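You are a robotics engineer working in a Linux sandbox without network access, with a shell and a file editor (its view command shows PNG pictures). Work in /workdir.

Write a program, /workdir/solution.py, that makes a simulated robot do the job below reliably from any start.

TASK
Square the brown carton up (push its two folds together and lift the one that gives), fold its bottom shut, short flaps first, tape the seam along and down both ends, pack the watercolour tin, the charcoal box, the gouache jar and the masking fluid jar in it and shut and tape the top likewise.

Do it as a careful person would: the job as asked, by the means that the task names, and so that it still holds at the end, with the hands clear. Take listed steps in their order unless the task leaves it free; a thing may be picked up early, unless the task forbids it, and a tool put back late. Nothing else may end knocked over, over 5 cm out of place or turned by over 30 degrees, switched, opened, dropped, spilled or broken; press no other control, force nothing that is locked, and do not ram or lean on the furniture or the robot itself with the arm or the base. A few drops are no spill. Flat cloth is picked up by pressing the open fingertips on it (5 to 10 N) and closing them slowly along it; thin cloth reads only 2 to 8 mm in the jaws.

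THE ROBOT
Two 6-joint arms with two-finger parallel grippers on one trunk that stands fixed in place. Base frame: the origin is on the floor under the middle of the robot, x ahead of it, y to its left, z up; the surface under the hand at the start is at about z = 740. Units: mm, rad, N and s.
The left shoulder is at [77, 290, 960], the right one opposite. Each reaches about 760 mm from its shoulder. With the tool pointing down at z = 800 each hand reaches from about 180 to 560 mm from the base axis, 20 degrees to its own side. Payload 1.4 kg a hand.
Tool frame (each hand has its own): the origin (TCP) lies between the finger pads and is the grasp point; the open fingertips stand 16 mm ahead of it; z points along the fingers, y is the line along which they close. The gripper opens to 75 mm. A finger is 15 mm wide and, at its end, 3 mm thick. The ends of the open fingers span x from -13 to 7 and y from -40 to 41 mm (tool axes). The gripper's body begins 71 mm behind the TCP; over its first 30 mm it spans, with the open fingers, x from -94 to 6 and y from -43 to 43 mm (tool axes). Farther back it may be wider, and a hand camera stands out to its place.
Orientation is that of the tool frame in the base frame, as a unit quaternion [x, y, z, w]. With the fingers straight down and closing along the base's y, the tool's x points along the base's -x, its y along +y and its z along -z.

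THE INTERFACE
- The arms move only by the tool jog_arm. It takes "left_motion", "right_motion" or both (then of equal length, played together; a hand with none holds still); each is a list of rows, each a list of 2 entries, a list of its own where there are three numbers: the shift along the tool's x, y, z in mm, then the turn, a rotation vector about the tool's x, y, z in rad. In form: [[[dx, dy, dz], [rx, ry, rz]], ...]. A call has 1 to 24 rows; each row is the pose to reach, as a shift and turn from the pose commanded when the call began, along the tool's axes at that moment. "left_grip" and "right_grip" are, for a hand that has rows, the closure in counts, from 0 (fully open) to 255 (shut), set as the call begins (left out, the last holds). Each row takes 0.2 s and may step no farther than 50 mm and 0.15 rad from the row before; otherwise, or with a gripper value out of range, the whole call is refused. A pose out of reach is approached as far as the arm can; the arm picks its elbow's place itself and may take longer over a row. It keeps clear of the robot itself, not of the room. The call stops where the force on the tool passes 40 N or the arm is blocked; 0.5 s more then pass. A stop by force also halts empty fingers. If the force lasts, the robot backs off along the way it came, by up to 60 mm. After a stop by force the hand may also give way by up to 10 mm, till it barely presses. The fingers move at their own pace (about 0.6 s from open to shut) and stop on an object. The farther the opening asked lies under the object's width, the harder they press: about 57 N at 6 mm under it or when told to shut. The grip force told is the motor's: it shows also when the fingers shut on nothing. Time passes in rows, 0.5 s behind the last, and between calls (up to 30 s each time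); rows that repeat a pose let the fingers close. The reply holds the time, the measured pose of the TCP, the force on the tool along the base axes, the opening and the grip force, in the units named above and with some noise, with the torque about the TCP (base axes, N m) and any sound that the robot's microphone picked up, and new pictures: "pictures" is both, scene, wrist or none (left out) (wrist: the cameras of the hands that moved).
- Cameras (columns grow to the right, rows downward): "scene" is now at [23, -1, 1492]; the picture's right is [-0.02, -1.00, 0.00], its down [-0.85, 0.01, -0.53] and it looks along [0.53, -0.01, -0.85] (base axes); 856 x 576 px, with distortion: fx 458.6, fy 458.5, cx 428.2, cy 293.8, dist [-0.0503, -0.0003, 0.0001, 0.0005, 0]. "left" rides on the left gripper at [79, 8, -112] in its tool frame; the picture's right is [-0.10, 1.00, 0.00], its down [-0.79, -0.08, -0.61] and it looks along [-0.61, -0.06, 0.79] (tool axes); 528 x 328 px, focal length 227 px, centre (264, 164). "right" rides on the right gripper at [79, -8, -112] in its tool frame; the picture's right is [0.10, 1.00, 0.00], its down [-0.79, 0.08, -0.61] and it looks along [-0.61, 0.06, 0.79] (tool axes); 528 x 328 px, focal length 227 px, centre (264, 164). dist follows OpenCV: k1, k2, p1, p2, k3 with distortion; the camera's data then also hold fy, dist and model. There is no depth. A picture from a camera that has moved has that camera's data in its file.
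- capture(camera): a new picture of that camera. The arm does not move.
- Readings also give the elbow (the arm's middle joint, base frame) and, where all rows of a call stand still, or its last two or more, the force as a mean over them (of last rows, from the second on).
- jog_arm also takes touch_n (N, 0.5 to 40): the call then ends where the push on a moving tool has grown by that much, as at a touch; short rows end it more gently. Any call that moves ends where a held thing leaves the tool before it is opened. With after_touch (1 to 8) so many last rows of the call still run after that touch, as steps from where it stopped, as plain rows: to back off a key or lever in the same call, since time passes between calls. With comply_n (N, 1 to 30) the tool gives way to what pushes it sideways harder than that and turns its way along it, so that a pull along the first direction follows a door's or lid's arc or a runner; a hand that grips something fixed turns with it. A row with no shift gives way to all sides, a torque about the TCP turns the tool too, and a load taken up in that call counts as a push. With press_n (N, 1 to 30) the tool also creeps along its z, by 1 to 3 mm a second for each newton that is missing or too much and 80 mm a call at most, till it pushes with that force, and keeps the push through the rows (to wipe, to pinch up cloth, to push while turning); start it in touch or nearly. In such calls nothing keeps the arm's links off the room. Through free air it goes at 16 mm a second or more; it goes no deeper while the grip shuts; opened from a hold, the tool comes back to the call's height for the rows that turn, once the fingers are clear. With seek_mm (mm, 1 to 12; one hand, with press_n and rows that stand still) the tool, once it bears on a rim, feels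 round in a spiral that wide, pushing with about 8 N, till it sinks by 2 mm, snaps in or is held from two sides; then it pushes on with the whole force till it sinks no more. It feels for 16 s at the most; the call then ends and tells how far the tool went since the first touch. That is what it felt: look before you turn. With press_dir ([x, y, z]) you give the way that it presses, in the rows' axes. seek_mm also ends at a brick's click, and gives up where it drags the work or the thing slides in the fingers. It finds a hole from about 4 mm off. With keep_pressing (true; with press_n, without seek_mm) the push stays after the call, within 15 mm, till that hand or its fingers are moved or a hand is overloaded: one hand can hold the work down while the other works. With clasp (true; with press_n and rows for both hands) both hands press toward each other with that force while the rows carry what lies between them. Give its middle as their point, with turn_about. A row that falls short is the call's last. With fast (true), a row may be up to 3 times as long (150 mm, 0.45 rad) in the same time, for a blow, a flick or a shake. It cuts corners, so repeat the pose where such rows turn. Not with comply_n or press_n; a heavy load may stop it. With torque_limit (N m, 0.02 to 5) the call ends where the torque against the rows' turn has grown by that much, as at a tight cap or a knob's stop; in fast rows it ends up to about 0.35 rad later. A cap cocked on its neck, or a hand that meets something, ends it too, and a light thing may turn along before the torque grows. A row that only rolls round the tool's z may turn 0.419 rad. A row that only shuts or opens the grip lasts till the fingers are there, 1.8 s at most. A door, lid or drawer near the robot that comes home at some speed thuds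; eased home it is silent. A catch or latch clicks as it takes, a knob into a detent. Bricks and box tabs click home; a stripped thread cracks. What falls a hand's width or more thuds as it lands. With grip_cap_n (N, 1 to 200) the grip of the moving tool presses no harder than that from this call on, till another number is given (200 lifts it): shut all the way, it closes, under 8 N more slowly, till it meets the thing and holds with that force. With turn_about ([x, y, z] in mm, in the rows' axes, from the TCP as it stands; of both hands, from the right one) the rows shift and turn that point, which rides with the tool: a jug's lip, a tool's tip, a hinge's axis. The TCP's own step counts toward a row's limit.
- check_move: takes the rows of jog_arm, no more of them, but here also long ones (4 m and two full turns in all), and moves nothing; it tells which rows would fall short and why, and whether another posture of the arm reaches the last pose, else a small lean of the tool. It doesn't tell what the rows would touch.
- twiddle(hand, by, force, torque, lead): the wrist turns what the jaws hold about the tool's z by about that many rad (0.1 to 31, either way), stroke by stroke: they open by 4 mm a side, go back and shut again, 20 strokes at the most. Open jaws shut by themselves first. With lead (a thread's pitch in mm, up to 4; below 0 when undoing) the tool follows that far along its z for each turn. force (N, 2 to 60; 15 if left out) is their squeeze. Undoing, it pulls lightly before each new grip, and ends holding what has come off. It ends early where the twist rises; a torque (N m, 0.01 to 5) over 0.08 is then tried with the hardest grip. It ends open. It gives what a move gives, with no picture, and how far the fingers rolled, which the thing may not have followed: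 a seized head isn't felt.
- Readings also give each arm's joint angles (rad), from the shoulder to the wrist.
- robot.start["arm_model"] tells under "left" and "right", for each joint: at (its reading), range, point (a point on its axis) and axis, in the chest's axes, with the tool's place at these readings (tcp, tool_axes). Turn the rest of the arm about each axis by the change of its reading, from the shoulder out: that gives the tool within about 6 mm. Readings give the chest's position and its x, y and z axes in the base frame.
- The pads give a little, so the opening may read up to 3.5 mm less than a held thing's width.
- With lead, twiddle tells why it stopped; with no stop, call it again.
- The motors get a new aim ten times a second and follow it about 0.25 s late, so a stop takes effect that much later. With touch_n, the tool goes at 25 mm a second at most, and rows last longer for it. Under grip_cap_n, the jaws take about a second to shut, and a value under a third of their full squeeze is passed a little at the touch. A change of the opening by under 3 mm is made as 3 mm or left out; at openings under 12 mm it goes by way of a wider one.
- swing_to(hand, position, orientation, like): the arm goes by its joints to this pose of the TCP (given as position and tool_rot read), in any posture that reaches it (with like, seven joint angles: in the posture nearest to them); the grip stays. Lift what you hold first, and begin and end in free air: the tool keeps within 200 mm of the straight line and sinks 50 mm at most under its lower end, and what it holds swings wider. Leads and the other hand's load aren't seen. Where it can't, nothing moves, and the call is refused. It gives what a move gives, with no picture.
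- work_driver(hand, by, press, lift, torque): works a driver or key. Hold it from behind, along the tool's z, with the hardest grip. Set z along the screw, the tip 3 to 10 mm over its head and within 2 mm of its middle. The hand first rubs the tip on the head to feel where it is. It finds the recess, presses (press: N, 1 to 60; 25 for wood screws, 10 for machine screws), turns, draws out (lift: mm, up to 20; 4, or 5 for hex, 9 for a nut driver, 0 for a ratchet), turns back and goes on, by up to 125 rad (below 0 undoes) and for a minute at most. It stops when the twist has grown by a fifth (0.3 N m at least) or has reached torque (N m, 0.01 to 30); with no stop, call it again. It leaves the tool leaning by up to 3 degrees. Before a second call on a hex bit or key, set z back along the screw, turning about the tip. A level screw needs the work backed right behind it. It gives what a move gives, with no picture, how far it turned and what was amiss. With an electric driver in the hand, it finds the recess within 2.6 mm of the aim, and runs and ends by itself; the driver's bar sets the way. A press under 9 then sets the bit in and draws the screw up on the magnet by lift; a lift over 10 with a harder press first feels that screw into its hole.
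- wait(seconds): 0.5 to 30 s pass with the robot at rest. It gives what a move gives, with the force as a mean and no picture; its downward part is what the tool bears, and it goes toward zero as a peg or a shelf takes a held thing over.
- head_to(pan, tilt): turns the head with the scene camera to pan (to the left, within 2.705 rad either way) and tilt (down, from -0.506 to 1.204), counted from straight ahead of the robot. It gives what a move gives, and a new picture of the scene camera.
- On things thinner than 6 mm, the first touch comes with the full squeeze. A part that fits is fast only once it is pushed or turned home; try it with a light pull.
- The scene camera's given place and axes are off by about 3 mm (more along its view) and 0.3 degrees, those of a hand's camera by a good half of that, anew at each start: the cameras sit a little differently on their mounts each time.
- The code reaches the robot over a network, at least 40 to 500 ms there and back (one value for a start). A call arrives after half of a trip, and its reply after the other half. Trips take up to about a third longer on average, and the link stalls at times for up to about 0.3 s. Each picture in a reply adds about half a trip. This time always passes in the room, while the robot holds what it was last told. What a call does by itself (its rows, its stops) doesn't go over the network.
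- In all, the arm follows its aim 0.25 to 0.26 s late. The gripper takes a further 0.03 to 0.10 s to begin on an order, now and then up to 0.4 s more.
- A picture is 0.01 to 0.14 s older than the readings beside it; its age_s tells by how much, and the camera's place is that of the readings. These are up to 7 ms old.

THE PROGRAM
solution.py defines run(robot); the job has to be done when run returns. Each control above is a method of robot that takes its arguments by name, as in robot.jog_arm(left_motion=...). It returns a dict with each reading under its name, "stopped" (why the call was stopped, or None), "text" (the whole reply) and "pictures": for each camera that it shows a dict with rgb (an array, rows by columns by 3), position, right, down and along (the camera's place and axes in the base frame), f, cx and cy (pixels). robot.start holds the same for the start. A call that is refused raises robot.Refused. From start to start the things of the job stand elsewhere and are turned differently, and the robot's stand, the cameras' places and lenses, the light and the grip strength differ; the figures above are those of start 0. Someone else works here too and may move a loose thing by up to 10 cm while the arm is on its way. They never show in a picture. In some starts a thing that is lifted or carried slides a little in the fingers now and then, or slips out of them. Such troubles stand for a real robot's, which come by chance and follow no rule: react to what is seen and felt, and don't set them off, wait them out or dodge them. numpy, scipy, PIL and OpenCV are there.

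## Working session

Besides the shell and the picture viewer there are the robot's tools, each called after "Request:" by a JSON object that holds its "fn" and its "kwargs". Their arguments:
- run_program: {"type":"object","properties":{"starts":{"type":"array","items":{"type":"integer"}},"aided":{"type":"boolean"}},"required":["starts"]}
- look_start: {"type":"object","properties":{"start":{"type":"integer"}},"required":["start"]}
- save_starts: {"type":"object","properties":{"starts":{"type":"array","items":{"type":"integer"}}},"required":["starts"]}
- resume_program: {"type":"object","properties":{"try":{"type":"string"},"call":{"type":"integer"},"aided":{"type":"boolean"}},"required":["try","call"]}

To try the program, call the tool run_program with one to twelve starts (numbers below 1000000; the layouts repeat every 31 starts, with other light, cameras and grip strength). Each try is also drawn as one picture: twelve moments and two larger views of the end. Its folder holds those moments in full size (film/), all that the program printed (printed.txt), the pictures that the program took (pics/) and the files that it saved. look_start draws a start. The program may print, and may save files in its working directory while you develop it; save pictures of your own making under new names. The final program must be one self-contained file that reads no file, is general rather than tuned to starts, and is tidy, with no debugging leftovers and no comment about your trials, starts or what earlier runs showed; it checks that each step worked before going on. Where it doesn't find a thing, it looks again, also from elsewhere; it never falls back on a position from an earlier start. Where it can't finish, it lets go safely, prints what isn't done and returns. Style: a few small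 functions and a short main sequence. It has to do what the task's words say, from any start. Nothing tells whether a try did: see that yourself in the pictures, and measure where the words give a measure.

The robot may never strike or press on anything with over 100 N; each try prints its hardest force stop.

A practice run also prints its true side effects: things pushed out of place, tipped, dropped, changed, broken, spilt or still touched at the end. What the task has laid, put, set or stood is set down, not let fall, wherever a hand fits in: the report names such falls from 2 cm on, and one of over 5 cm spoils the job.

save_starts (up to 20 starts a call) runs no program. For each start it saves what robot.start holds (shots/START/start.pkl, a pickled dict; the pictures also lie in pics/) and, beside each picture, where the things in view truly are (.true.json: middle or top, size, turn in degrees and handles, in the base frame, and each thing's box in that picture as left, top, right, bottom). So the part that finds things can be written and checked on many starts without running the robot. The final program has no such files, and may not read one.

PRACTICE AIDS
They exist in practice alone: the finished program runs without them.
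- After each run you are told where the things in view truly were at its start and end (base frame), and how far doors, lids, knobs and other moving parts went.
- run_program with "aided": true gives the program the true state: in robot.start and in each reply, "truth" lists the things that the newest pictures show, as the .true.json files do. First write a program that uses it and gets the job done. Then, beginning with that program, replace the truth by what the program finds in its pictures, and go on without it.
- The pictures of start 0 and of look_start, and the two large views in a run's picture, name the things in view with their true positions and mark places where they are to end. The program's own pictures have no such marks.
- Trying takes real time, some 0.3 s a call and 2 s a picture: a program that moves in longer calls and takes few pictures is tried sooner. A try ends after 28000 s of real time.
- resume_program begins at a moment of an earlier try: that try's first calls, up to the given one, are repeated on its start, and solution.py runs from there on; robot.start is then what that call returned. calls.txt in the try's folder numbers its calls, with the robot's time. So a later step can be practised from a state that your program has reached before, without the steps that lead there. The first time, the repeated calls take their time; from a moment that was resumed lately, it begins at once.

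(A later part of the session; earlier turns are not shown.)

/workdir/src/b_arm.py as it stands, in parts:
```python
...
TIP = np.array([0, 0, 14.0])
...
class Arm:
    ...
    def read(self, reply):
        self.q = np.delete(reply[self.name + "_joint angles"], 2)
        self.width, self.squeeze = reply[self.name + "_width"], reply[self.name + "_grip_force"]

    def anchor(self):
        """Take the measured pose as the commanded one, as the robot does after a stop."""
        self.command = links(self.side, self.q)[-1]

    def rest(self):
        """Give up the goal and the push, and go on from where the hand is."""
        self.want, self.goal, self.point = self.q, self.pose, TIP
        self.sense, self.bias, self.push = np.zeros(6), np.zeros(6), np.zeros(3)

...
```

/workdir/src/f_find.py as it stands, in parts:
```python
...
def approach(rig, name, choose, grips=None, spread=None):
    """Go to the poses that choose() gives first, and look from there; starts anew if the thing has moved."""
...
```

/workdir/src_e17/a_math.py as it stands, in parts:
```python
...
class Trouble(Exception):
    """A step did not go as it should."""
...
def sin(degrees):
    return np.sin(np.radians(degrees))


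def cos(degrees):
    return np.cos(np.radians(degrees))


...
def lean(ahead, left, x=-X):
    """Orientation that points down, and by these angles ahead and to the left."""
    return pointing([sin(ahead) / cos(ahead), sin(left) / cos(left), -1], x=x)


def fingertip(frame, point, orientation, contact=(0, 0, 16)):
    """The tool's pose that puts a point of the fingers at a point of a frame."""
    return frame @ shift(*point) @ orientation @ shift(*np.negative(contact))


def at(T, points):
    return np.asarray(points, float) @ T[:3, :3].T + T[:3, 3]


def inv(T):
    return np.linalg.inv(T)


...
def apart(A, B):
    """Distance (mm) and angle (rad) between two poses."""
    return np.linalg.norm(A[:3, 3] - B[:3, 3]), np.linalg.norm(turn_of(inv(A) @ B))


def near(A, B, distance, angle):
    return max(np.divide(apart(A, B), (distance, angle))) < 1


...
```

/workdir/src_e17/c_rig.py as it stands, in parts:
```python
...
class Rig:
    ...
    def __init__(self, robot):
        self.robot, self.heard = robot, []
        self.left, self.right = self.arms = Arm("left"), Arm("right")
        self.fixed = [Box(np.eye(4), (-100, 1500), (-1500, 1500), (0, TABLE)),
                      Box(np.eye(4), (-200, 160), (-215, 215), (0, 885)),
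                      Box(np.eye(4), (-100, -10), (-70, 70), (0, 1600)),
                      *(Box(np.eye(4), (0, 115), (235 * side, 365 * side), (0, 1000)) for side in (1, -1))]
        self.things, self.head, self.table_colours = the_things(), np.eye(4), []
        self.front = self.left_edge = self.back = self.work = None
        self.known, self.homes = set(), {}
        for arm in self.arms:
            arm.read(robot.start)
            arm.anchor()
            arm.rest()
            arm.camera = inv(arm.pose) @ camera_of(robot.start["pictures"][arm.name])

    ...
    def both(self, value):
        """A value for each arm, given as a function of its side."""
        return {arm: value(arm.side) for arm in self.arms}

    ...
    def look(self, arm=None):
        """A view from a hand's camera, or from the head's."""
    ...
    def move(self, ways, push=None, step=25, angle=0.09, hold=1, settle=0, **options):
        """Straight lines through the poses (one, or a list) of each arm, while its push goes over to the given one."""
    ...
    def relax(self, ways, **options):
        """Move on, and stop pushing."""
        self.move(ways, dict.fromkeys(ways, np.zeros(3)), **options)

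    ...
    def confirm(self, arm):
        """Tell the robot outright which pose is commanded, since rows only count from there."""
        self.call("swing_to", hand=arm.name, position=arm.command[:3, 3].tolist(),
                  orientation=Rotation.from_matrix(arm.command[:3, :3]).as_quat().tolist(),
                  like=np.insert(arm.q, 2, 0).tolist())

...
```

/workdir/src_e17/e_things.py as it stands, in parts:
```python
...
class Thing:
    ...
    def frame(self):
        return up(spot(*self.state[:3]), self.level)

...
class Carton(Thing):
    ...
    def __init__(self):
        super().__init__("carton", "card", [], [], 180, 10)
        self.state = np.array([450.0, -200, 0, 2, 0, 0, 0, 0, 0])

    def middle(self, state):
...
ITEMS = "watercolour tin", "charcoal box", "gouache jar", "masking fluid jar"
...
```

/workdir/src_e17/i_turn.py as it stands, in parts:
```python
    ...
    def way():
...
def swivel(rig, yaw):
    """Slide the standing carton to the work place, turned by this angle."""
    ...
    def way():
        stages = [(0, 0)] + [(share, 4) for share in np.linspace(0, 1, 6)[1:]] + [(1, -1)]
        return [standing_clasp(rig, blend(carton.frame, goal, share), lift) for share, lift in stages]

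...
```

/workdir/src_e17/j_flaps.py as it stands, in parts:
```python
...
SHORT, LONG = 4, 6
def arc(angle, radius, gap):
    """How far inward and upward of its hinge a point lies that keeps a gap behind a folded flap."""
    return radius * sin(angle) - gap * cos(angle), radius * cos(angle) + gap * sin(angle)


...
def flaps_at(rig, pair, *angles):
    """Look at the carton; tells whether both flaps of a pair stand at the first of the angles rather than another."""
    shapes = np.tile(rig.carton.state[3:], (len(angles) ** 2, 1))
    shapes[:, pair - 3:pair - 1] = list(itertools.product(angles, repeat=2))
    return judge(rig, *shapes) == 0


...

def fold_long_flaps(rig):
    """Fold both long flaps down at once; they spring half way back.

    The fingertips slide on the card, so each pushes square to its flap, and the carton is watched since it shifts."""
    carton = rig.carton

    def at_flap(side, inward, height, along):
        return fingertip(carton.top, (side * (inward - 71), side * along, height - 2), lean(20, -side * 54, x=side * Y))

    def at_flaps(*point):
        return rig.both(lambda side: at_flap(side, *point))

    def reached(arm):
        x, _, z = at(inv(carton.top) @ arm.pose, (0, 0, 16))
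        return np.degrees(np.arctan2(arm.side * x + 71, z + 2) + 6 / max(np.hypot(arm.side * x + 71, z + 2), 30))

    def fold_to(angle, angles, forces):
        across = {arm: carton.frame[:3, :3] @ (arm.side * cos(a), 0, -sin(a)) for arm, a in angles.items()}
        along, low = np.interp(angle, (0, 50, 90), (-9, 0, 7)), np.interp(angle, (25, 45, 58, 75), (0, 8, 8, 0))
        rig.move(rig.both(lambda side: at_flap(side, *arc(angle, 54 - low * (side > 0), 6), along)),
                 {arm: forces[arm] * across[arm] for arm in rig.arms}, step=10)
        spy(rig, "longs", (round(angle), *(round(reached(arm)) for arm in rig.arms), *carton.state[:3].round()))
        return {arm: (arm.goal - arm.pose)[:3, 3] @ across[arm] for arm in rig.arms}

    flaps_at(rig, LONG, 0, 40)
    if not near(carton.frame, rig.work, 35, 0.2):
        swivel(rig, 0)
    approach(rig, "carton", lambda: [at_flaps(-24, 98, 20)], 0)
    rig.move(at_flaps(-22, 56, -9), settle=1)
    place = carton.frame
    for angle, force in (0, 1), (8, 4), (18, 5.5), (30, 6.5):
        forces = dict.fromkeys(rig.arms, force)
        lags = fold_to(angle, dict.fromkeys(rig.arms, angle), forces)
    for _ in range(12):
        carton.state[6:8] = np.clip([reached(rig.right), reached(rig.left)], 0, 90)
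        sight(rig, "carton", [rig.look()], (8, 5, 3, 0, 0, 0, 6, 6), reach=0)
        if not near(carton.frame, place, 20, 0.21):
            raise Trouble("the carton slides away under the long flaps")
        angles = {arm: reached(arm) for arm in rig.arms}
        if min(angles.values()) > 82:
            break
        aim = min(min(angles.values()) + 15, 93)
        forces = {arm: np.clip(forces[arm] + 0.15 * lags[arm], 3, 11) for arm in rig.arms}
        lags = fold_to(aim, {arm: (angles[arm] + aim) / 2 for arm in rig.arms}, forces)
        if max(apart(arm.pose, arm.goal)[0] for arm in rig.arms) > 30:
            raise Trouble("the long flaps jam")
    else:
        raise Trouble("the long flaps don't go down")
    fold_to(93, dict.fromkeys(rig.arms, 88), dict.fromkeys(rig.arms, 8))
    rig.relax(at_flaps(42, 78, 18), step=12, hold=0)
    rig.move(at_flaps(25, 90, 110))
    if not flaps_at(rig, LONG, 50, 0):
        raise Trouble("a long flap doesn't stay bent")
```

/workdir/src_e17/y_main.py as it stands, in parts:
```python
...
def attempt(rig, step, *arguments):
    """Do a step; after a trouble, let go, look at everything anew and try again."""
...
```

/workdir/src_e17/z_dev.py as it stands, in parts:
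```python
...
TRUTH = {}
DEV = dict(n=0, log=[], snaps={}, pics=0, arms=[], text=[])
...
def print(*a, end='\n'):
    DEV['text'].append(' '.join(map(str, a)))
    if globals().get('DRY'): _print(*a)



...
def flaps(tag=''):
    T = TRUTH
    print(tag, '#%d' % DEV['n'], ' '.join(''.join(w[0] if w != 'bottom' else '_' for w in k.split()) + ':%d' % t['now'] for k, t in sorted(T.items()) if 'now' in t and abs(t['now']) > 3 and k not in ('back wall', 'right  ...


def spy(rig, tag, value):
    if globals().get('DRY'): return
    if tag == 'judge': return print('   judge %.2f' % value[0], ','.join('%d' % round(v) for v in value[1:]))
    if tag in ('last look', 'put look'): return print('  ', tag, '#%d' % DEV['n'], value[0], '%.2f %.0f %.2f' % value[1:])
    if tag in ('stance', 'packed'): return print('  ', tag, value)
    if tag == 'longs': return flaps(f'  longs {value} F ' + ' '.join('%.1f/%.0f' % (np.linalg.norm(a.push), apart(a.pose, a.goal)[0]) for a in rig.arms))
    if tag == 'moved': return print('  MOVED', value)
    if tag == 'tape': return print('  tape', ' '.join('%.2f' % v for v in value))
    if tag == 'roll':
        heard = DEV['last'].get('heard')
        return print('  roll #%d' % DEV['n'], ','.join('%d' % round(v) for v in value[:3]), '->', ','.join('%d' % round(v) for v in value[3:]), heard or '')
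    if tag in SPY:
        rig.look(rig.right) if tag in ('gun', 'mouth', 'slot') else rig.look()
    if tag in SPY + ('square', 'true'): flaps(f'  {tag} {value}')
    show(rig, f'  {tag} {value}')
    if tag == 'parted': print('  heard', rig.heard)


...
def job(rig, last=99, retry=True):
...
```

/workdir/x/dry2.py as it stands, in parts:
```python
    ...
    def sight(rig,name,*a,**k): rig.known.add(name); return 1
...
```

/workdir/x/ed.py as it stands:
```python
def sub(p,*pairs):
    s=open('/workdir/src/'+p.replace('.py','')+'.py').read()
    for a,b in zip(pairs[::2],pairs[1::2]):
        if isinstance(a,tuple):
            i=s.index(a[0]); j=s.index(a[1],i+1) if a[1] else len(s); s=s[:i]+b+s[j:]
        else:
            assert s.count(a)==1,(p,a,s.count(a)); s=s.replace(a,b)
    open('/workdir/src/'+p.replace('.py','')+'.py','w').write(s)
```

View /workdir/x/a.png

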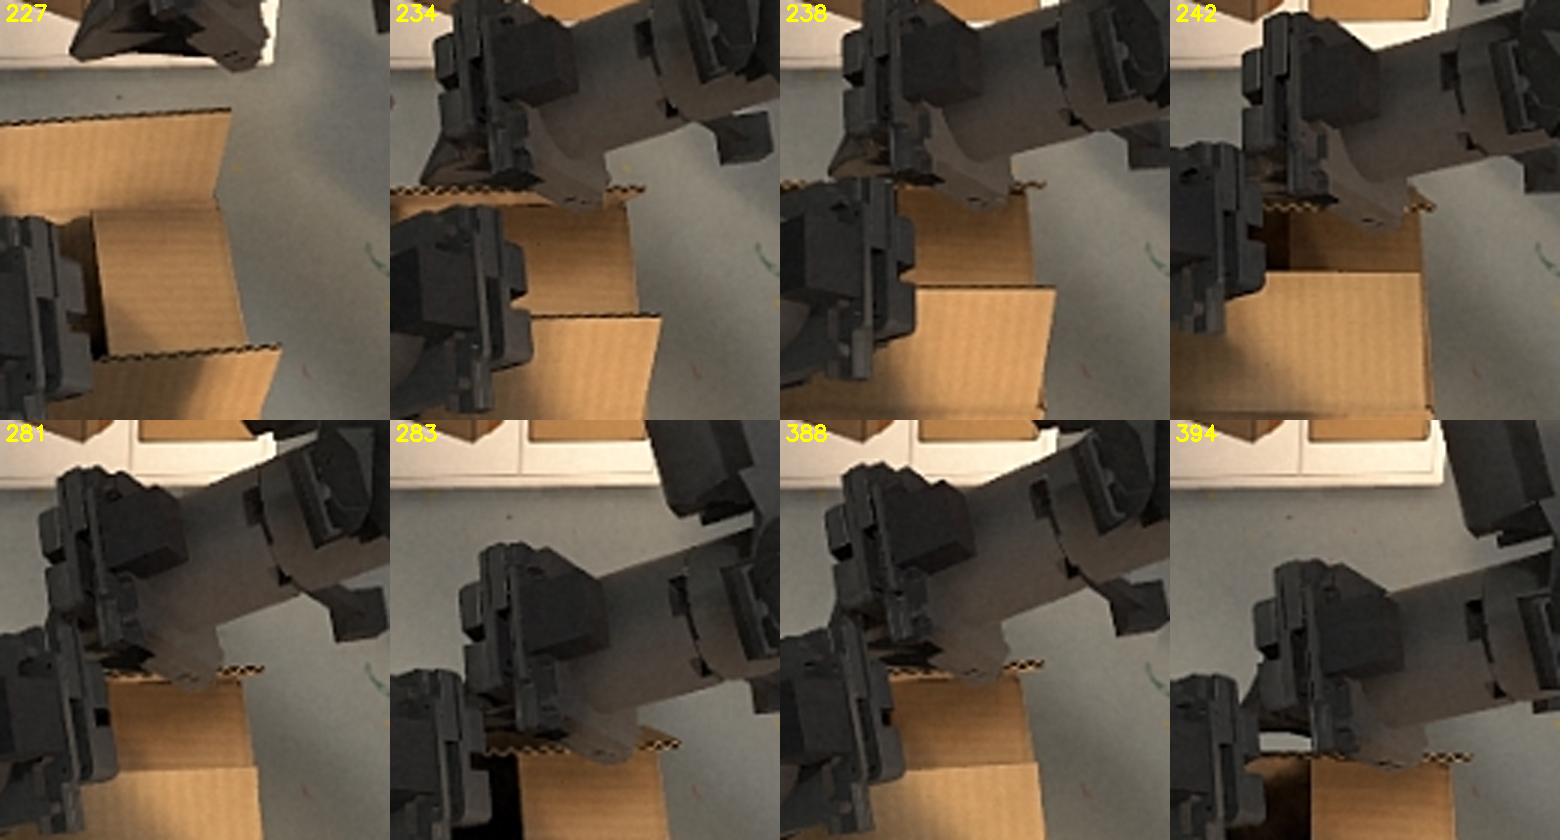

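```bash
cd /workdir/x; cp -r ../src ../src_e21; cat > e22.py <<'E'
from ed import *
s=open('../src/j_flaps.py').read()
i=s.index('def fold_long_flaps(rig):')
s=s[:i]+'''def fold_long_flaps(rig):
    """Fold both long flaps down at once; they spring half way back.

    The fingertips slide on the card, so each pushes square to its flap, and the carton is watched since it shifts.
    The pushes balance if both flaps are bent equally far from their rest, so one that is creased already leads."""
    carton = rig.carton
    creases = carton.creases.setdefault(carton.state[8], dict.fromkeys(rig.arms, 0))
    rests = {arm: max(creases[arm] - 40, 0) for arm in rig.arms}

    def at_flap(side, inward, height, along):
        return fingertip(carton.top, (side * (inward - 71), side * along, height - 2), lean(20, -side * 54, x=side * Y))

    def at_flaps(*point):
        return rig.both(lambda side: at_flap(side, *point))

    def on_flap(arm, angle):
        low = np.interp(angle, (25, 45, 58, 75), (0, 8, 8, 0)) * (arm is rig.left)
        return at_flap(arm.side, *arc(angle, 54 - low, 6), np.interp(angle, (0, 50, 90), (-9, 0, 7)))

    def reached(arm):
        x, _, z = at(inv(carton.top) @ arm.pose, (0, 0, 16))
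        return np.degrees(np.arctan2(arm.side * x + 71, z + 2) + 6 / max(np.hypot(arm.side * x + 71, z + 2), 30))

    def fold_by(bend, forces, share=1.0):
        """Bend the flaps this far from their rest, pushing square to where they are after a share of the way.
        Tells how far each hand lags."""
        aims = {arm: min(rests[arm] + bend, 93) for arm in rig.arms}
        angles = {arm: min(share * aims[arm] + (1 - share) * reached(arm), 88) for arm in rig.arms}
        across = {arm: carton.frame[:3, :3] @ (arm.side * cos(a), 0, -sin(a)) for arm, a in angles.items()}
        rig.move({arm: on_flap(arm, aims[arm]) for arm in rig.arms},
                 {arm: forces[arm] * across[arm] for arm in rig.arms}, step=10)
        creases.update({arm: np.clip(reached(arm), creases[arm], 90) for arm in rig.arms})
        spy(rig, "longs", [round(v) for v in (*aims.values(), *map(reached, rig.arms), *carton.state[:3])])
        return {arm: (arm.goal - arm.pose)[:3, 3] @ across[arm] for arm in rig.arms}

    flaps_at(rig, LONG, 0, 40)
    if not near(carton.frame, rig.work, 35, 0.2):
        swivel(rig, 0)
    approach(rig, "carton", lambda: [at_flaps(-24, 98, 20)], 0)
    rig.move(at_flaps(-22, 56, -9), settle=1)
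    place = carton.frame
    for bend, force in (0, 1), (8, 4), (18, 5.5), (30, 6.5):
        forces = dict.fromkeys(rig.arms, force)
        lags = fold_by(bend, forces)
    for _ in range(12):
        carton.state[6:8] = np.clip([reached(rig.right), reached(rig.left)], 0, 90)
        sight(rig, "carton", [rig.look()], (8, 5, 3, 0, 0, 0, 6, 6), reach=0)
        if not near(carton.frame, place, 30, 0.26):
            raise Trouble("the carton slides away under the long flaps")
        bends = [reached(arm) - rests[arm] for arm in rig.arms if reached(arm) <= 82]
        if not bends:
            break
        forces = {arm: np.clip(forces[arm] + 0.15 * lags[arm], 3, 11) for arm in rig.arms}
        lags = fold_by(min(bends) + 15, forces, 0.5)
        if max(apart(arm.pose, arm.goal)[0] for arm in rig.arms) > 30:
            raise Trouble("the long flaps jam")
    else:
        raise Trouble("the long flaps don't go down")
    fold_by(93, dict.fromkeys(rig.arms, 8))
    rig.relax(at_flaps(42, 78, 18), step=12, hold=0)
    rig.move(at_flaps(25, 90, 110))
    if not flaps_at(rig, LONG, 50, 0):
        raise Trouble("a long flap doesn't stay bent")
'''
open('../src/j_flaps.py','w').write(s)
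sub('e_things', """        self.state = np.array([450.0, -200, 0, 2, 0, 0, 0, 0, 0])
""", """        self.state, self.creases = np.array([450.0, -200, 0, 2, 0, 0, 0, 0, 0]), {}
""")
E
python3 e22.py
cat > retry.py <<'E'
def experiment(rig):
    rig.carton.creases = {1: {rig.left: 75, rig.right: 55}}
    for arm in rig.arms:
        arm.read(rig.robot.start); arm.anchor(); arm.rest(); rig.confirm(arm)
    for name in ITEMS: sight(rig, name, [rig.look()], reach=300)
    flaps('start')
    attempt(rig, fold_long_flaps)
    flaps('end')
E
cd ..; ./mk.sh x/retry.py 092_start1016 4
```

```text
resume 092_start1016 182
```

Request:
{"fn": "resume_program", "kwargs": {"try": "091_start1016", "call": 223, "aided": true}}

```text
start 1016: the program ran to its end; ended at 925 s after 280 calls; force stops 0; side effects: kit carton back bottom is still touched; kit carton front bottom is still touched; picture: runs/093_start1016/film.png
truly, at the start (base frame, mm): brown carton middle [436.0, -149.0, 742.0], turned -75.0 degrees; watercolour tin middle [519.0, 96.0, 751.0], turned -38.0 degrees; brown carton inside top [393.0, -161.0, 813.0], turned -75.0 degrees; charcoal box middle [362.0, 94.0, 753.0], turned -24.0 degrees; gouache jar middle [458.0, 201.0, 761.0], turned 18.0 degrees; masking fluid jar middle [695.0, 24.0, 761.0], turned -28.0 degrees; brown carton left bottom flap middle [349.0, -142.0, 748.0], turned to 0.0 degrees (shut 90.0, open 0.0); brown carton front bottom flap middle [353.0, -172.0, 742.0], turned to 0.0 degrees (shut 90.0, open 0.0); brown carton back bottom flap middle [389.0, -307.0, 751.0], turned to 0.0 degrees (shut 90.0, open 0.0); brown carton left wall middle [428.0, -120.0, 748.0], turned to 2.0 degrees (shut 90.0, open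 0.0); brown carton back wall middle [472.0, -284.0, 751.0], turned to 178.0 degrees (shut 90.0, open 0.0); brown carton left top flap middle [508.0, -99.0, 748.0], turned to 0.0 degrees (shut 90.0, open 0.0); brown carton front top flap middle [519.0, -127.0, 742.0], turned to 0.0 degrees (shut 90.0, open 0.0); brown carton back top flap middle [556.0, -262.0, 751.0], turned to 0.0 degrees (shut 90.0, open 0.0); red tape gun middle [508.0, -511.0, 769.0], turned 33.0 degrees
truly, at the end (base frame, mm): brown carton middle [282.0, -79.0, 857.0], turned -93.0 degrees; watercolour tin middle [580.0, 210.0, 751.0], turned -83.0 degrees; brown carton inside top [352.0, -83.0, 904.0], turned -93.0 degrees; masking fluid jar middle [583.0, 112.0, 761.0], turned -28.0 degrees; brown carton back bottom flap middle [399.0, -90.0, 938.0], turned to 42.7 degrees (shut 90.0, open 0.0); brown carton left bottom flap middle [355.0, -19.0, 905.0], turned to 91.2 degrees (shut 90.0, open 0.0); brown carton front bottom flap middle [316.0, -81.0, 914.0], turned to 82.0 degrees (shut 90.0, open 0.0); brown carton back wall middle [425.0, -92.0, 861.0], turned to 92.2 degrees (shut 90.0, open 0.0); brown carton right bottom flap middle [350.0, -151.0, 907.0], turned to 88.8 degrees (shut 90.0, open 0.0); brown carton left wall middle [359.0, 16.0, 859.0], turned to 87.8 degrees (shut 90.0, open 0.0); brown carton right wall middle [348.0, -187.0, 859.0], turned to 87.8 degrees (shut 90.0, open 0.0)
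truly, parts that move: brown carton left bottom flap turns from 90 (shut) to 0 (open) degrees: 0 at the start, 0 to 164.5 on the way, 91.2 at the end; brown carton front bottom flap turns from 90 (shut) to 0 (open) degrees: 0 at the start, -0.3 to 90.3 on the way, 82 at the end; brown carton back bottom flap turns from 90 (shut) to 0 (open) degrees: 0 at the start, 0 to 48.2 on the way, 42.7 at the end; brown carton left wall turns from 90 (shut) to 0 (open) degrees: 2 at the start, 2 to 135 on the way, 87.8 at the end; brown carton back wall turns from 90 (shut) to 0 (open) degrees: 178 at the start, 45 to 178 on the way, 92.2 at the end; brown carton left top flap turns from 90 (shut) to 0 (open) degrees: 0 at the start, -0.3 to 1.1 on the way, 0.6 at the end; brown carton front top flap turns from 90 (shut) to 0 (open) degrees: 0 at the start, -2.1 to 19.6 on the way, 19.6 at the end; brown carton back top flap turns from 90 (shut) to 0 (open) degrees: 0 at the start, -3.7 to 7.3 on the way, -3.1 at the end
ERR Trouble('the carton slides away under the long flaps') ['experiment:2307', 'attempt:2102', 'fold_long_flaps:1767'] cpu 21
```

```bash
cd /workdir; grep -v judge runs/093_start1016/log.txt | cut -c1-190 | head -60
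```

```text
start #188 l_f:101 lw:87 r_f:102 [476.0, -117.0, 906.0] -108.0 tilt 90
  carry 0 #199 | l p 491,3,888 off 4,-3,4 deg -1,-1,-1 F 6,6,0 w 12 | r p 430,-226,887 off 1,0,4 deg 0,-1,-1 F -2,-7,-2 w 12
  carry 0 #200 | l p 469,13,888 off 2,-2,4 deg -1,0,-1 F 4,6,1 w 12 | r p 424,-220,887 off 0,-1,3 deg 0,-1,0 F -1,-8,-3 w 12
  carry 0 #201 | l p 448,22,888 off 2,-1,4 deg -1,0,-1 F 4,6,1 w 12 | r p 418,-213,886 off 0,-1,2 deg 0,0,-1 F -1,-7,-2 w 12
  carry 0 #202 | l p 427,29,888 off 1,-2,4 deg -1,0,-1 F 3,6,1 w 12 | r p 412,-208,885 off 1,-2,2 deg 0,-1,-1 F -1,-7,-1 w 12
  carry 0 #203 | l p 408,37,889 off 2,-3,5 deg -1,-1,-1 F 2,6,0 w 12 | r p 408,-201,887 off 3,-2,3 deg -1,-1,-1 F 0,-7,-1 w 12
  carry 0 #204 | l p 409,37,886 off 3,-2,8 deg -1,-1,0 F 0,10,4 w 12 | r p 409,-201,881 off 4,-3,3 deg -1,-1,-1 F 0,-9,2 w 12
  longs [35, 15, 35, 21, 408, -84, 2] F 1.0/1 1.0/5 #216 b_f:24 f_f:38 l_f:91 lw:87 r_f:88 [409.0, -82.0, 906.0] -88.0 tilt 90
  longs [43, 23, 49, 37, 408, -84, 2] F 4.0/6 4.0/13 #217 b_f:35 f_f:52 l_f:91 lw:87 r_f:88 [409.0, -82.0, 906.0] -88.0 tilt 90
  longs [53, 33, 60, 45, 408, -84, 2] F 5.5/9 5.5/11 #218 b_f:39 f_f:64 l_f:91 lw:87 r_f:88 [409.0, -82.0, 906.0] -88.0 tilt 90
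  longs [65, 45, 77, 56, 408, -84, 2] F 6.5/13 6.5/11 #219 b_f:45 f_f:81 ftf:6 l_f:91 lw:87 r_f:88 [409.0, -82.0, 906.0] -88.0 tilt 90
  longs [91, 71, 103, 68, 409, -85, 1] F 4.9/12 5.0/6 #221 b_f:44 f_f:90 ftf:5 l_f:91 lw:87 r_f:90 [409.0, -82.0, 906.0] -88.0 tilt 90
  longs [92, 72, 98, 75, 388, -85, 1] F 3.2/7 5.3/5 #223 b_f:41 f_f:81 ftf:16 l_f:91 lw:87 r_f:88 [352.0, -83.0, 905.0] -93.0 tilt 89
Trouble: the carton slides away under the long flaps.
  carry 0 #244 | l p 373,41,882 off -4,2,-2 deg 0,2,0 F 2,8,-1 w 12 | r p 349,-197,883 off -3,1,-1 deg 0,1,0 F -2,-7,0 w 12
  carry 0 #245 | l p 376,39,881 off -8,0,-2 deg 0,3,-1 F 0,8,1 w 12 | r p 364,-199,883 off -1,-1,-1 deg 0,1,-1 F -4,-8,2 w 12
  carry 0 #246 | l p 387,39,882 off -4,0,-2 deg 0,1,-1 F -1,9,2 w 12 | r p 381,-200,884 off 2,-2,0 deg 0,0,-1 F -3,-8,2 w 12
  carry 0 #247 | l p 394,39,882 off -5,0,-2 deg 0,1,-1 F -1,8,0 w 12 | r p 395,-200,884 off 3,-2,1 deg -1,-1,-1 F -1,-5,0 w 12
  carry 0 #248 | l p 402,39,881 off -4,0,-3 deg 0,1,-1 F -3,9,1 w 12 | r p 409,-200,884 off 3,-1,1 deg 0,-1,-1 F -1,-6,1 w 12
  carry 0 #249 | l p 405,39,881 off -1,-1,2 deg -1,0,-1 F -1,9,4 w 12 | r p 411,-200,883 off 5,-1,5 deg 0,-1,0 F 0,-8,4 w 12
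  MOVED ('carton', (np.float64(21.138357025104945), np.float64(0.00983820496503865)))
  longs [50, 35, 48, 34, 399, -82, 3] F 1.0/4 1.0/2 #266 b_f:28 f_f:57 l_f:91 lw:87 r_f:88 [397.0, -80.0, 906.0] -87.0 tilt 90
  longs [58, 43, 62, 48, 399, -82, 3] F 4.0/5 4.0/5 #267 b_f:37 f_f:70 ftf:3 l_f:91 lw:87 r_f:88 [397.0, -80.0, 906.0] -87.0 tilt 90
  longs [68, 53, 78, 56, 399, -82, 3] F 5.5/11 5.5/4 #268 b_f:43 f_f:84 ftf:7 l_f:91 lw:87 r_f:89 [397.0, -80.0, 906.0] -87.0 tilt 90
  longs [80, 65, 106, 72, 399, -82, 3] F 6.5/26 6.5/8 #269 b_f:42 f_f:90 ftf:9 l_f:94 lw:87 r_f:90 [367.0, -80.0, 906.0] -90.0 tilt 90
  longs [92, 77, 101, 74, 378, -83, 0] F 3.2/12 5.5/3 #271 b_f:45 f_f:87 ftf:16 l_f:94 lw:87 r_f:89 [347.0, -81.0, 905.0] -91.0 tilt 89
  longs [93, 86, 101, 72, 370, -85, 0] F 3.0/13 5.9/13 #273 b_f:45 f_f:87 ftf:19 l_f:94 lw:87 r_f:89 [343.0, -82.0, 904.0] -91.0 tilt 88
Trouble: the carton slides away under the long flaps.
  carry 0 #294 | l p 364,47,883 off -7,2,-1 deg -1,2,-1 F 2,7,0 w 12 | r p 350,-192,883 off 0,0,-1 deg 0,0,0 F -2,-6,-1 w 12
  carry 0 #295 | l p 369,44,882 off -11,0,-2 deg -1,3,-2 F -1,9,2 w 12 | r p 365,-195,884 off 1,-2,1 deg 0,0,-1 F -1,-7,2 w 12
  carry 0 #296 | l p 381,43,882 off -7,1,-2 deg -1,1,-1 F -1,10,1 w 12 | r p 380,-196,885 off 2,-1,2 deg 0,-1,-1 F -1,-7,1 w 12
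  carry 0 #297 | l p 391,40,882 off -6,-1,-2 deg -1,1,-1 F -2,8,1 w 12 | r p 395,-199,885 off 3,-2,1 deg 0,-1,-1 F -3,-7,0 w 12
  carry 0 #298 | l p 400,39,882 off -5,0,-2 deg 0,1,-1 F -2,8,2 w 12 | r p 410,-199,885 off 4,0,2 deg 0,-1,-1 F -1,-7,0 w 12
  carry 0 #299 | l p 402,38,881 off -3,-1,2 deg -1,1,-1 F -2,10,3 w 12 | r p 411,-201,884 off 6,-2,6 deg 0,-2,-1 F -1,-8,4 w 12
  longs [50, 35, 49, 38, 420, -82, 2] F 1.0/4 1.0/4 #315 b_f:27 f_f:62 ftf:6 l_f:91 lw:87 r_f:88 [398.0, -80.0, 906.0] -88.0 tilt 90
  longs [58, 43, 67, 56, 420, -82, 2] F 4.0/9 4.0/12 #316 b_f:39 f_f:76 ftf:7 l_f:91 lw:87 r_f:88 [398.0, -80.0, 906.0] -88.0 tilt 90
  longs [68, 53, 86, 67, 420, -82, 2] F 5.5/18 5.5/15 #317 b_f:40 f_f:77 ftf:11 l_f:91 lw:87 r_f:89 [390.0, -81.0, 905.0] -88.0 tilt 89
  longs [80, 65, 99, 76, 420, -82, 2] F 6.5/18 6.5/13 #318 b_f:40 f_f:77 ftf:12 l_f:91 lw:87 r_f:88 [378.0, -81.0, 905.0] -90.0 tilt 89
  longs [93, 82, 96, 70, 395, -83, 0] F 4.2/5 4.8/11 #320 b_f:41 f_f:79 ftf:19 l_f:91 lw:87 r_f:88 [364.0, -82.0, 904.0] -92.0 tilt 88
Trouble: the carton slides away under the long flaps.
  longs [50, 36, 48, 38, 392, -63, -5] F 1.0/3 1.0/2 #344 b_f:27 f_f:62 ftf:7 l_f:91 lw:87 r_f:88 [361.0, -83.0, 906.0] -95.0 tilt 90
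  longs [58, 44, 63, 55, 392, -63, -5] F 4.0/5 4.0/11 #345 b_f:38 f_f:74 ftf:9 l_f:91 lw:87 r_f:88 [361.0, -83.0, 906.0] -95.0 tilt 90
  longs [68, 54, 82, 66, 392, -63, -5] F 5.5/13 5.5/13 #346 b_f:40 f_f:79 ftf:13 l_f:91 lw:87 r_f:89 [364.0, -58.0, 905.0] -95.0 tilt 89
  longs [80, 66, 96, 76, 392, -63, -5] F 6.5/16 6.5/13 #347 b_f:39 f_f:75 ftf:10 l_f:91 lw:87 r_f:88 [347.0, -57.0, 906.0] -98.0 tilt 90
Trouble: the carton slides away under the long flaps.
  carry 0 #368 | l p 369,55,886 off -4,1,2 deg 0,1,-1 F 2,7,-1 w 12 | r p 343,-182,884 off -3,-1,0 deg 0,1,0 F -2,-6,0 w 12
  carry 0 #369 | l p 372,51,884 off -9,0,0 deg 0,2,-1 F 0,10,3 w 12 | r p 361,-187,884 off 1,-1,1 deg 0,0,-1 F -3,-8,1 w 12
  carry 0 #370 | l p 384,48,883 off -5,1,0 deg -1,1,-1 F -1,10,2 w 12 | r p 377,-191,885 off 1,0,1 deg 0,0,-1 F -3,-7,1 w 12
  carry 0 #371 | l p 394,43,884 off -4,0,0 deg 0,0,-1 F -1,9,2 w 12 | r p 395,-195,886 off 4,-1,2 deg 0,-1,-1 F -2,-5,2 w 12
  carry 0 #372 | l p 404,40,884 off -2,0,0 deg 0,0,0 F -2,10,0 w 12 | r p 410,-198,885 off 4,0,2 deg 0,-1,-1 F -2,-6,1 w 12
  carry 0 #373 | l p 406,39,883 off 0,0,4 deg 0,0,0 F -1,11,4 w 12 | r p 411,-199,885 off 6,0,7 deg 0,-2,0 F -1,-8,4 w 12
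  MOVED ('carton', (np.float64(13.343086639552133), np.float64(0.011825609035594481)))
  MOVED ('carton', (np.float64(13.278370084349556), np.float64(0.005852296893118121)))
  longs [50, 36, 47, 39, 420, -82, 3] F 1.0/6 1.0/4 #403 b_f:28 f_f:61 ftf:6 l_f:91 lw:87 r_f:88 [399.0, -80.0, 906.0] -87.0 tilt 90
  longs [58, 44, 64, 57, 420, -82, 3] F 4.0/6 4.0/11 #404 b_f:39 f_f:74 ftf:7 l_f:91 lw:87 r_f:88 [399.0, -80.0, 906.0] -87.0 tilt 90
  longs [68, 54, 87, 70, 420, -82, 3] F 5.5/19 5.5/16 #405 b_f:40 f_f:76 ftf:12 l_f:91 lw:87 r_f:89 [388.0, -81.0, 905.0] -87.0 tilt 89
  longs [80, 66, 96, 74, 420, -82, 3] F 6.5/16 6.5/9 #406 b_f:40 f_f:76 ftf:13 l_f:91 lw:87 r_f:88 [381.0, -81.0, 905.0] -88.0 tilt 89
  longs [93, 80, 95, 71, 399, -83, 2] F 4.5/4 5.4/8 #408 b_f:41 f_f:78 ftf:19 l_f:91 lw:87 r_f:88 [368.0, -83.0, 904.0] -90.0 tilt 88
  longs [93, 84, 95, 71, 393, -85, 0] F 4.2/5 6.6/12 #410 b_f:42 btf:-3 f_f:79 ftf:19 l_f:91 lw:87 r_f:88 [364.0, -84.0, 904.0] -92.0 tilt 88
Trouble: the carton slides away under the long flaps.
```

View /workdir/runs/093_start1016/film.png

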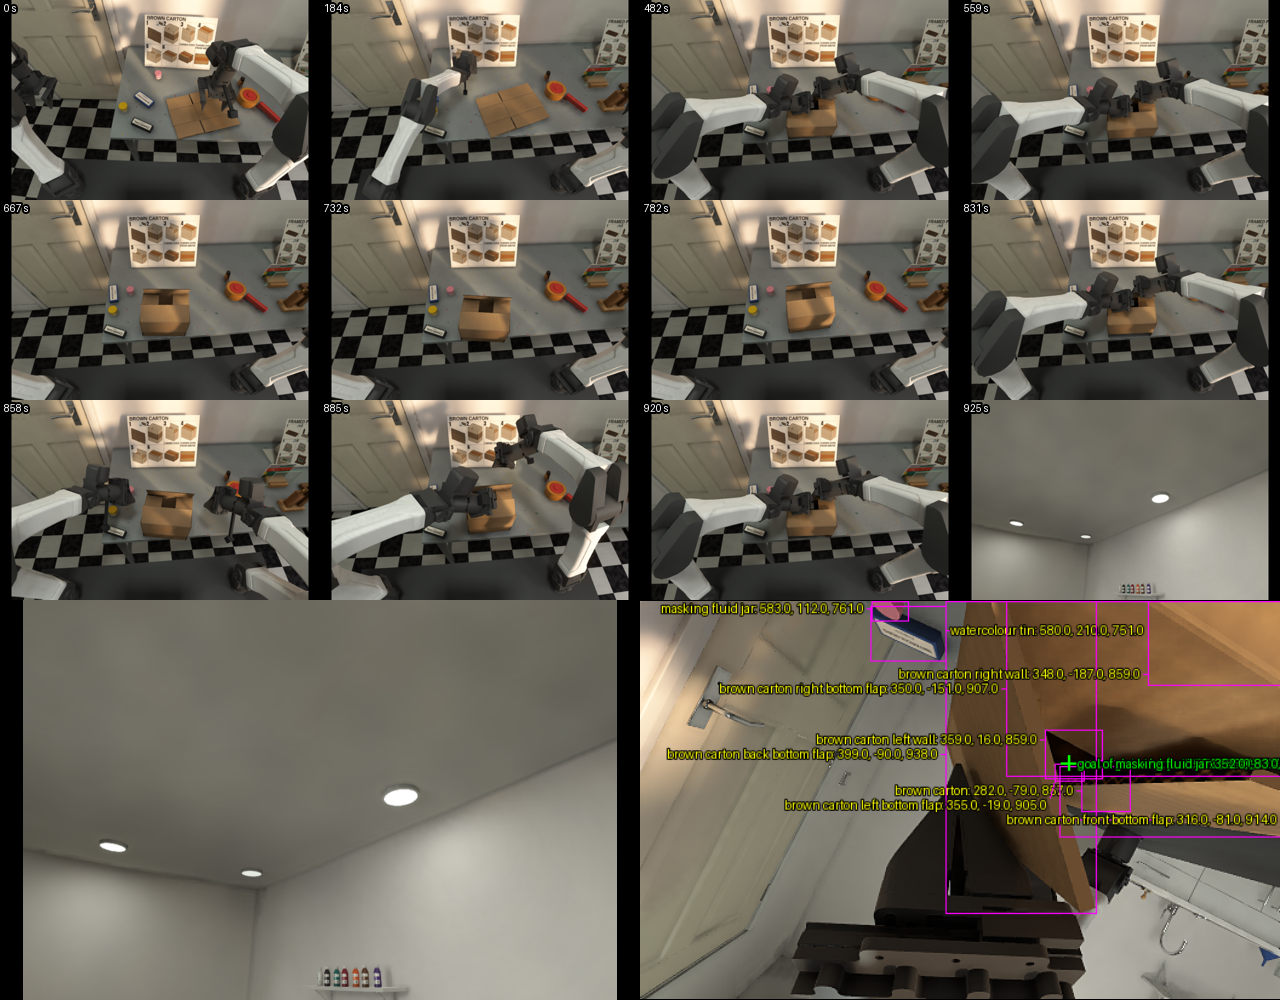

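```bash
cd /workdir/x; cat > e23.py <<'E'
from ed import *
s=open('../src/j_flaps.py').read()
i=s.index('def fold_long_flaps(rig):')
s=s[:i]+'''def at_long_flap(rig, arm, inward, height, along=0, ahead=20):
    """The left hand at the near long flap, or the right hand at the far one."""
    hand = lean(ahead, -arm.side * 54, x=arm.side * Y)
    return fingertip(rig.carton.top, (arm.side * (inward - 71), arm.side * along, height - 2), hand)


def fold_long_flaps(rig):
    """Fold the near long flap down, and then the far one; they spring half way back.

    The fingertips slide on the card, and the carton on the table. So one hand pushes square to its flap, and the other
    holds against it: first by the far flap, which it bends like a spring, and then at the near wall."""
    carton, left, right = rig.carton, rig.left, rig.right

    def on_flap(arm, angle, force):
        point = *arc(angle, np.interp(angle, (25, 45), (54, 48)), 6), np.interp(angle, (0, 50), (-9, 0))
        return at_long_flap(rig, arm, *point), (arm.side * force * cos(angle), 0, -force * sin(angle))

    def press(*contacts):
        rig.move({arm: pose for arm, (pose, _) in zip(rig.arms, contacts)},
                 {arm: carton.frame[:3, :3] @ push for arm, (_, push) in zip(rig.arms, contacts)}, step=10)
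        spy(rig, "longs", 0)

    def release(arm):
        if at(inv(carton.top) @ arm.pose, TIP)[2] > 18:
            raise Trouble("a long flap doesn't go down")
        rig.relax({arm: at_long_flap(rig, arm, 36, 72, 10)}, step=12, hold=0)

    flaps_at(rig, LONG, 0, 22, 48)
    if not near(carton.frame, rig.work, 35, 0.2):
        swivel(rig, 0)
    approach(rig, "carton", lambda: [{arm: at_long_flap(rig, arm, -24, 98, 20) for arm in rig.arms}], 0)
    rig.move({arm: at_long_flap(rig, arm, -22, 56, -9) for arm in rig.arms}, settle=1)
    rest = min(carton.state[6], 22)
    for angle, force, bend in (0, 1, 0), (8, 4, 8), (18, 5.5, 18), (30, 6.5, 27), (45, 7, 24), (60, 7, 17), (75, 7, 9):
        press(on_flap(left, angle, force), on_flap(right, rest + bend, 0.8 * force * cos(angle) / cos(bend)))
    press(on_flap(left, 92, 8), on_flap(right, rest - 5, 0))
    release(left)
    rig.move({left: at_long_flap(rig, left, -25, 30, -4, 30)})
    carton.state[7] = 50
    sight(rig, "carton", [rig.look()], (8, 5, 3, 0, 0, 0, 8), reach=0)
    spy(rig, "longs", carton.state)
    rig.move({left: at_long_flap(rig, left, -14, -12, -4, 30)}, settle=1)
    wall = at_long_flap(rig, left, -5, -12, -4, 30)
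    for angle, force in (0, 1), (15, 4), (30, 6.5), (45, 7), (60, 7), (75, 7), (92, 8):
        press((wall, (0.8 * force * cos(angle), 0, 0)), on_flap(right, angle, force))
    release(right)
    rig.relax({left: at_long_flap(rig, left, -25, 40), right: at_long_flap(rig, right, 25, 90, 60)})
    rig.move({arm: at_long_flap(rig, arm, 10, 95, 110) for arm in rig.arms})
    if not flaps_at(rig, LONG, 50, 10):
        raise Trouble("a long flap doesn't stay bent")
'''
open('../src/j_flaps.py','w').write(s)
sub('e_things', """        self.state, self.creases = np.array([450.0, -200, 0, 2, 0, 0, 0, 0, 0]), {}
""", """        self.state = np.array([450.0, -200, 0, 2, 0, 0, 0, 0, 0])
""")
sub('z_dev', """    if tag == 'longs': return flaps(f'  longs {value} F ' + ' '.join('%.1f/%.0f' % (np.linalg.norm(a.push), apart(a.pose, a.goal)[0]) for a in rig.arms))
""", """    if tag == 'longs':
        I = lambda v: ','.join('%d' % round(x) for x in v); c = TRUTH['brown carton']
        return print('  longs #%d' % DEV['n'], ' '.join('%s:%d' % (k, TRUTH[n]['now']) for k, n in (('f_', 'front bottom flap'), ('b_', 'back bottom flap'), ('ft', 'front top flap'), ('bt', 'back top flap')) if n in TRUTH),
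                     'wall', I(c['centre']), c['yaw'], '|', ' | '.join('tip ' + I(at(inv(rig.carton.top) @ a.pose, TIP)) + ' off ' + I((a.pose - a.goal)[:3, 3]) for a in rig.arms), I(value[:8]) if np.ndim(value) else '')
""")
E
python3 e23.py; timeout 280 python3 dry2.py 24 2>&1 | tail -8 | cut -c1-200; cd ..; cat > x/longs.py <<'E'
def experiment(rig):
    job(rig, 4)
E
./mk.sh x/longs.py
```

```text
24 t=1050 cpu 37 1 pick l leaflet (4, [692, 26, 791]); 5 carry l trunk (4, [339, 1, 885]); 6 carry l trunk (4, [343, 5, 885]); 18 carry l trunk (-7, [294, -8, 814]); 18 lay_tape r trunk (-1, [210, 62,
```

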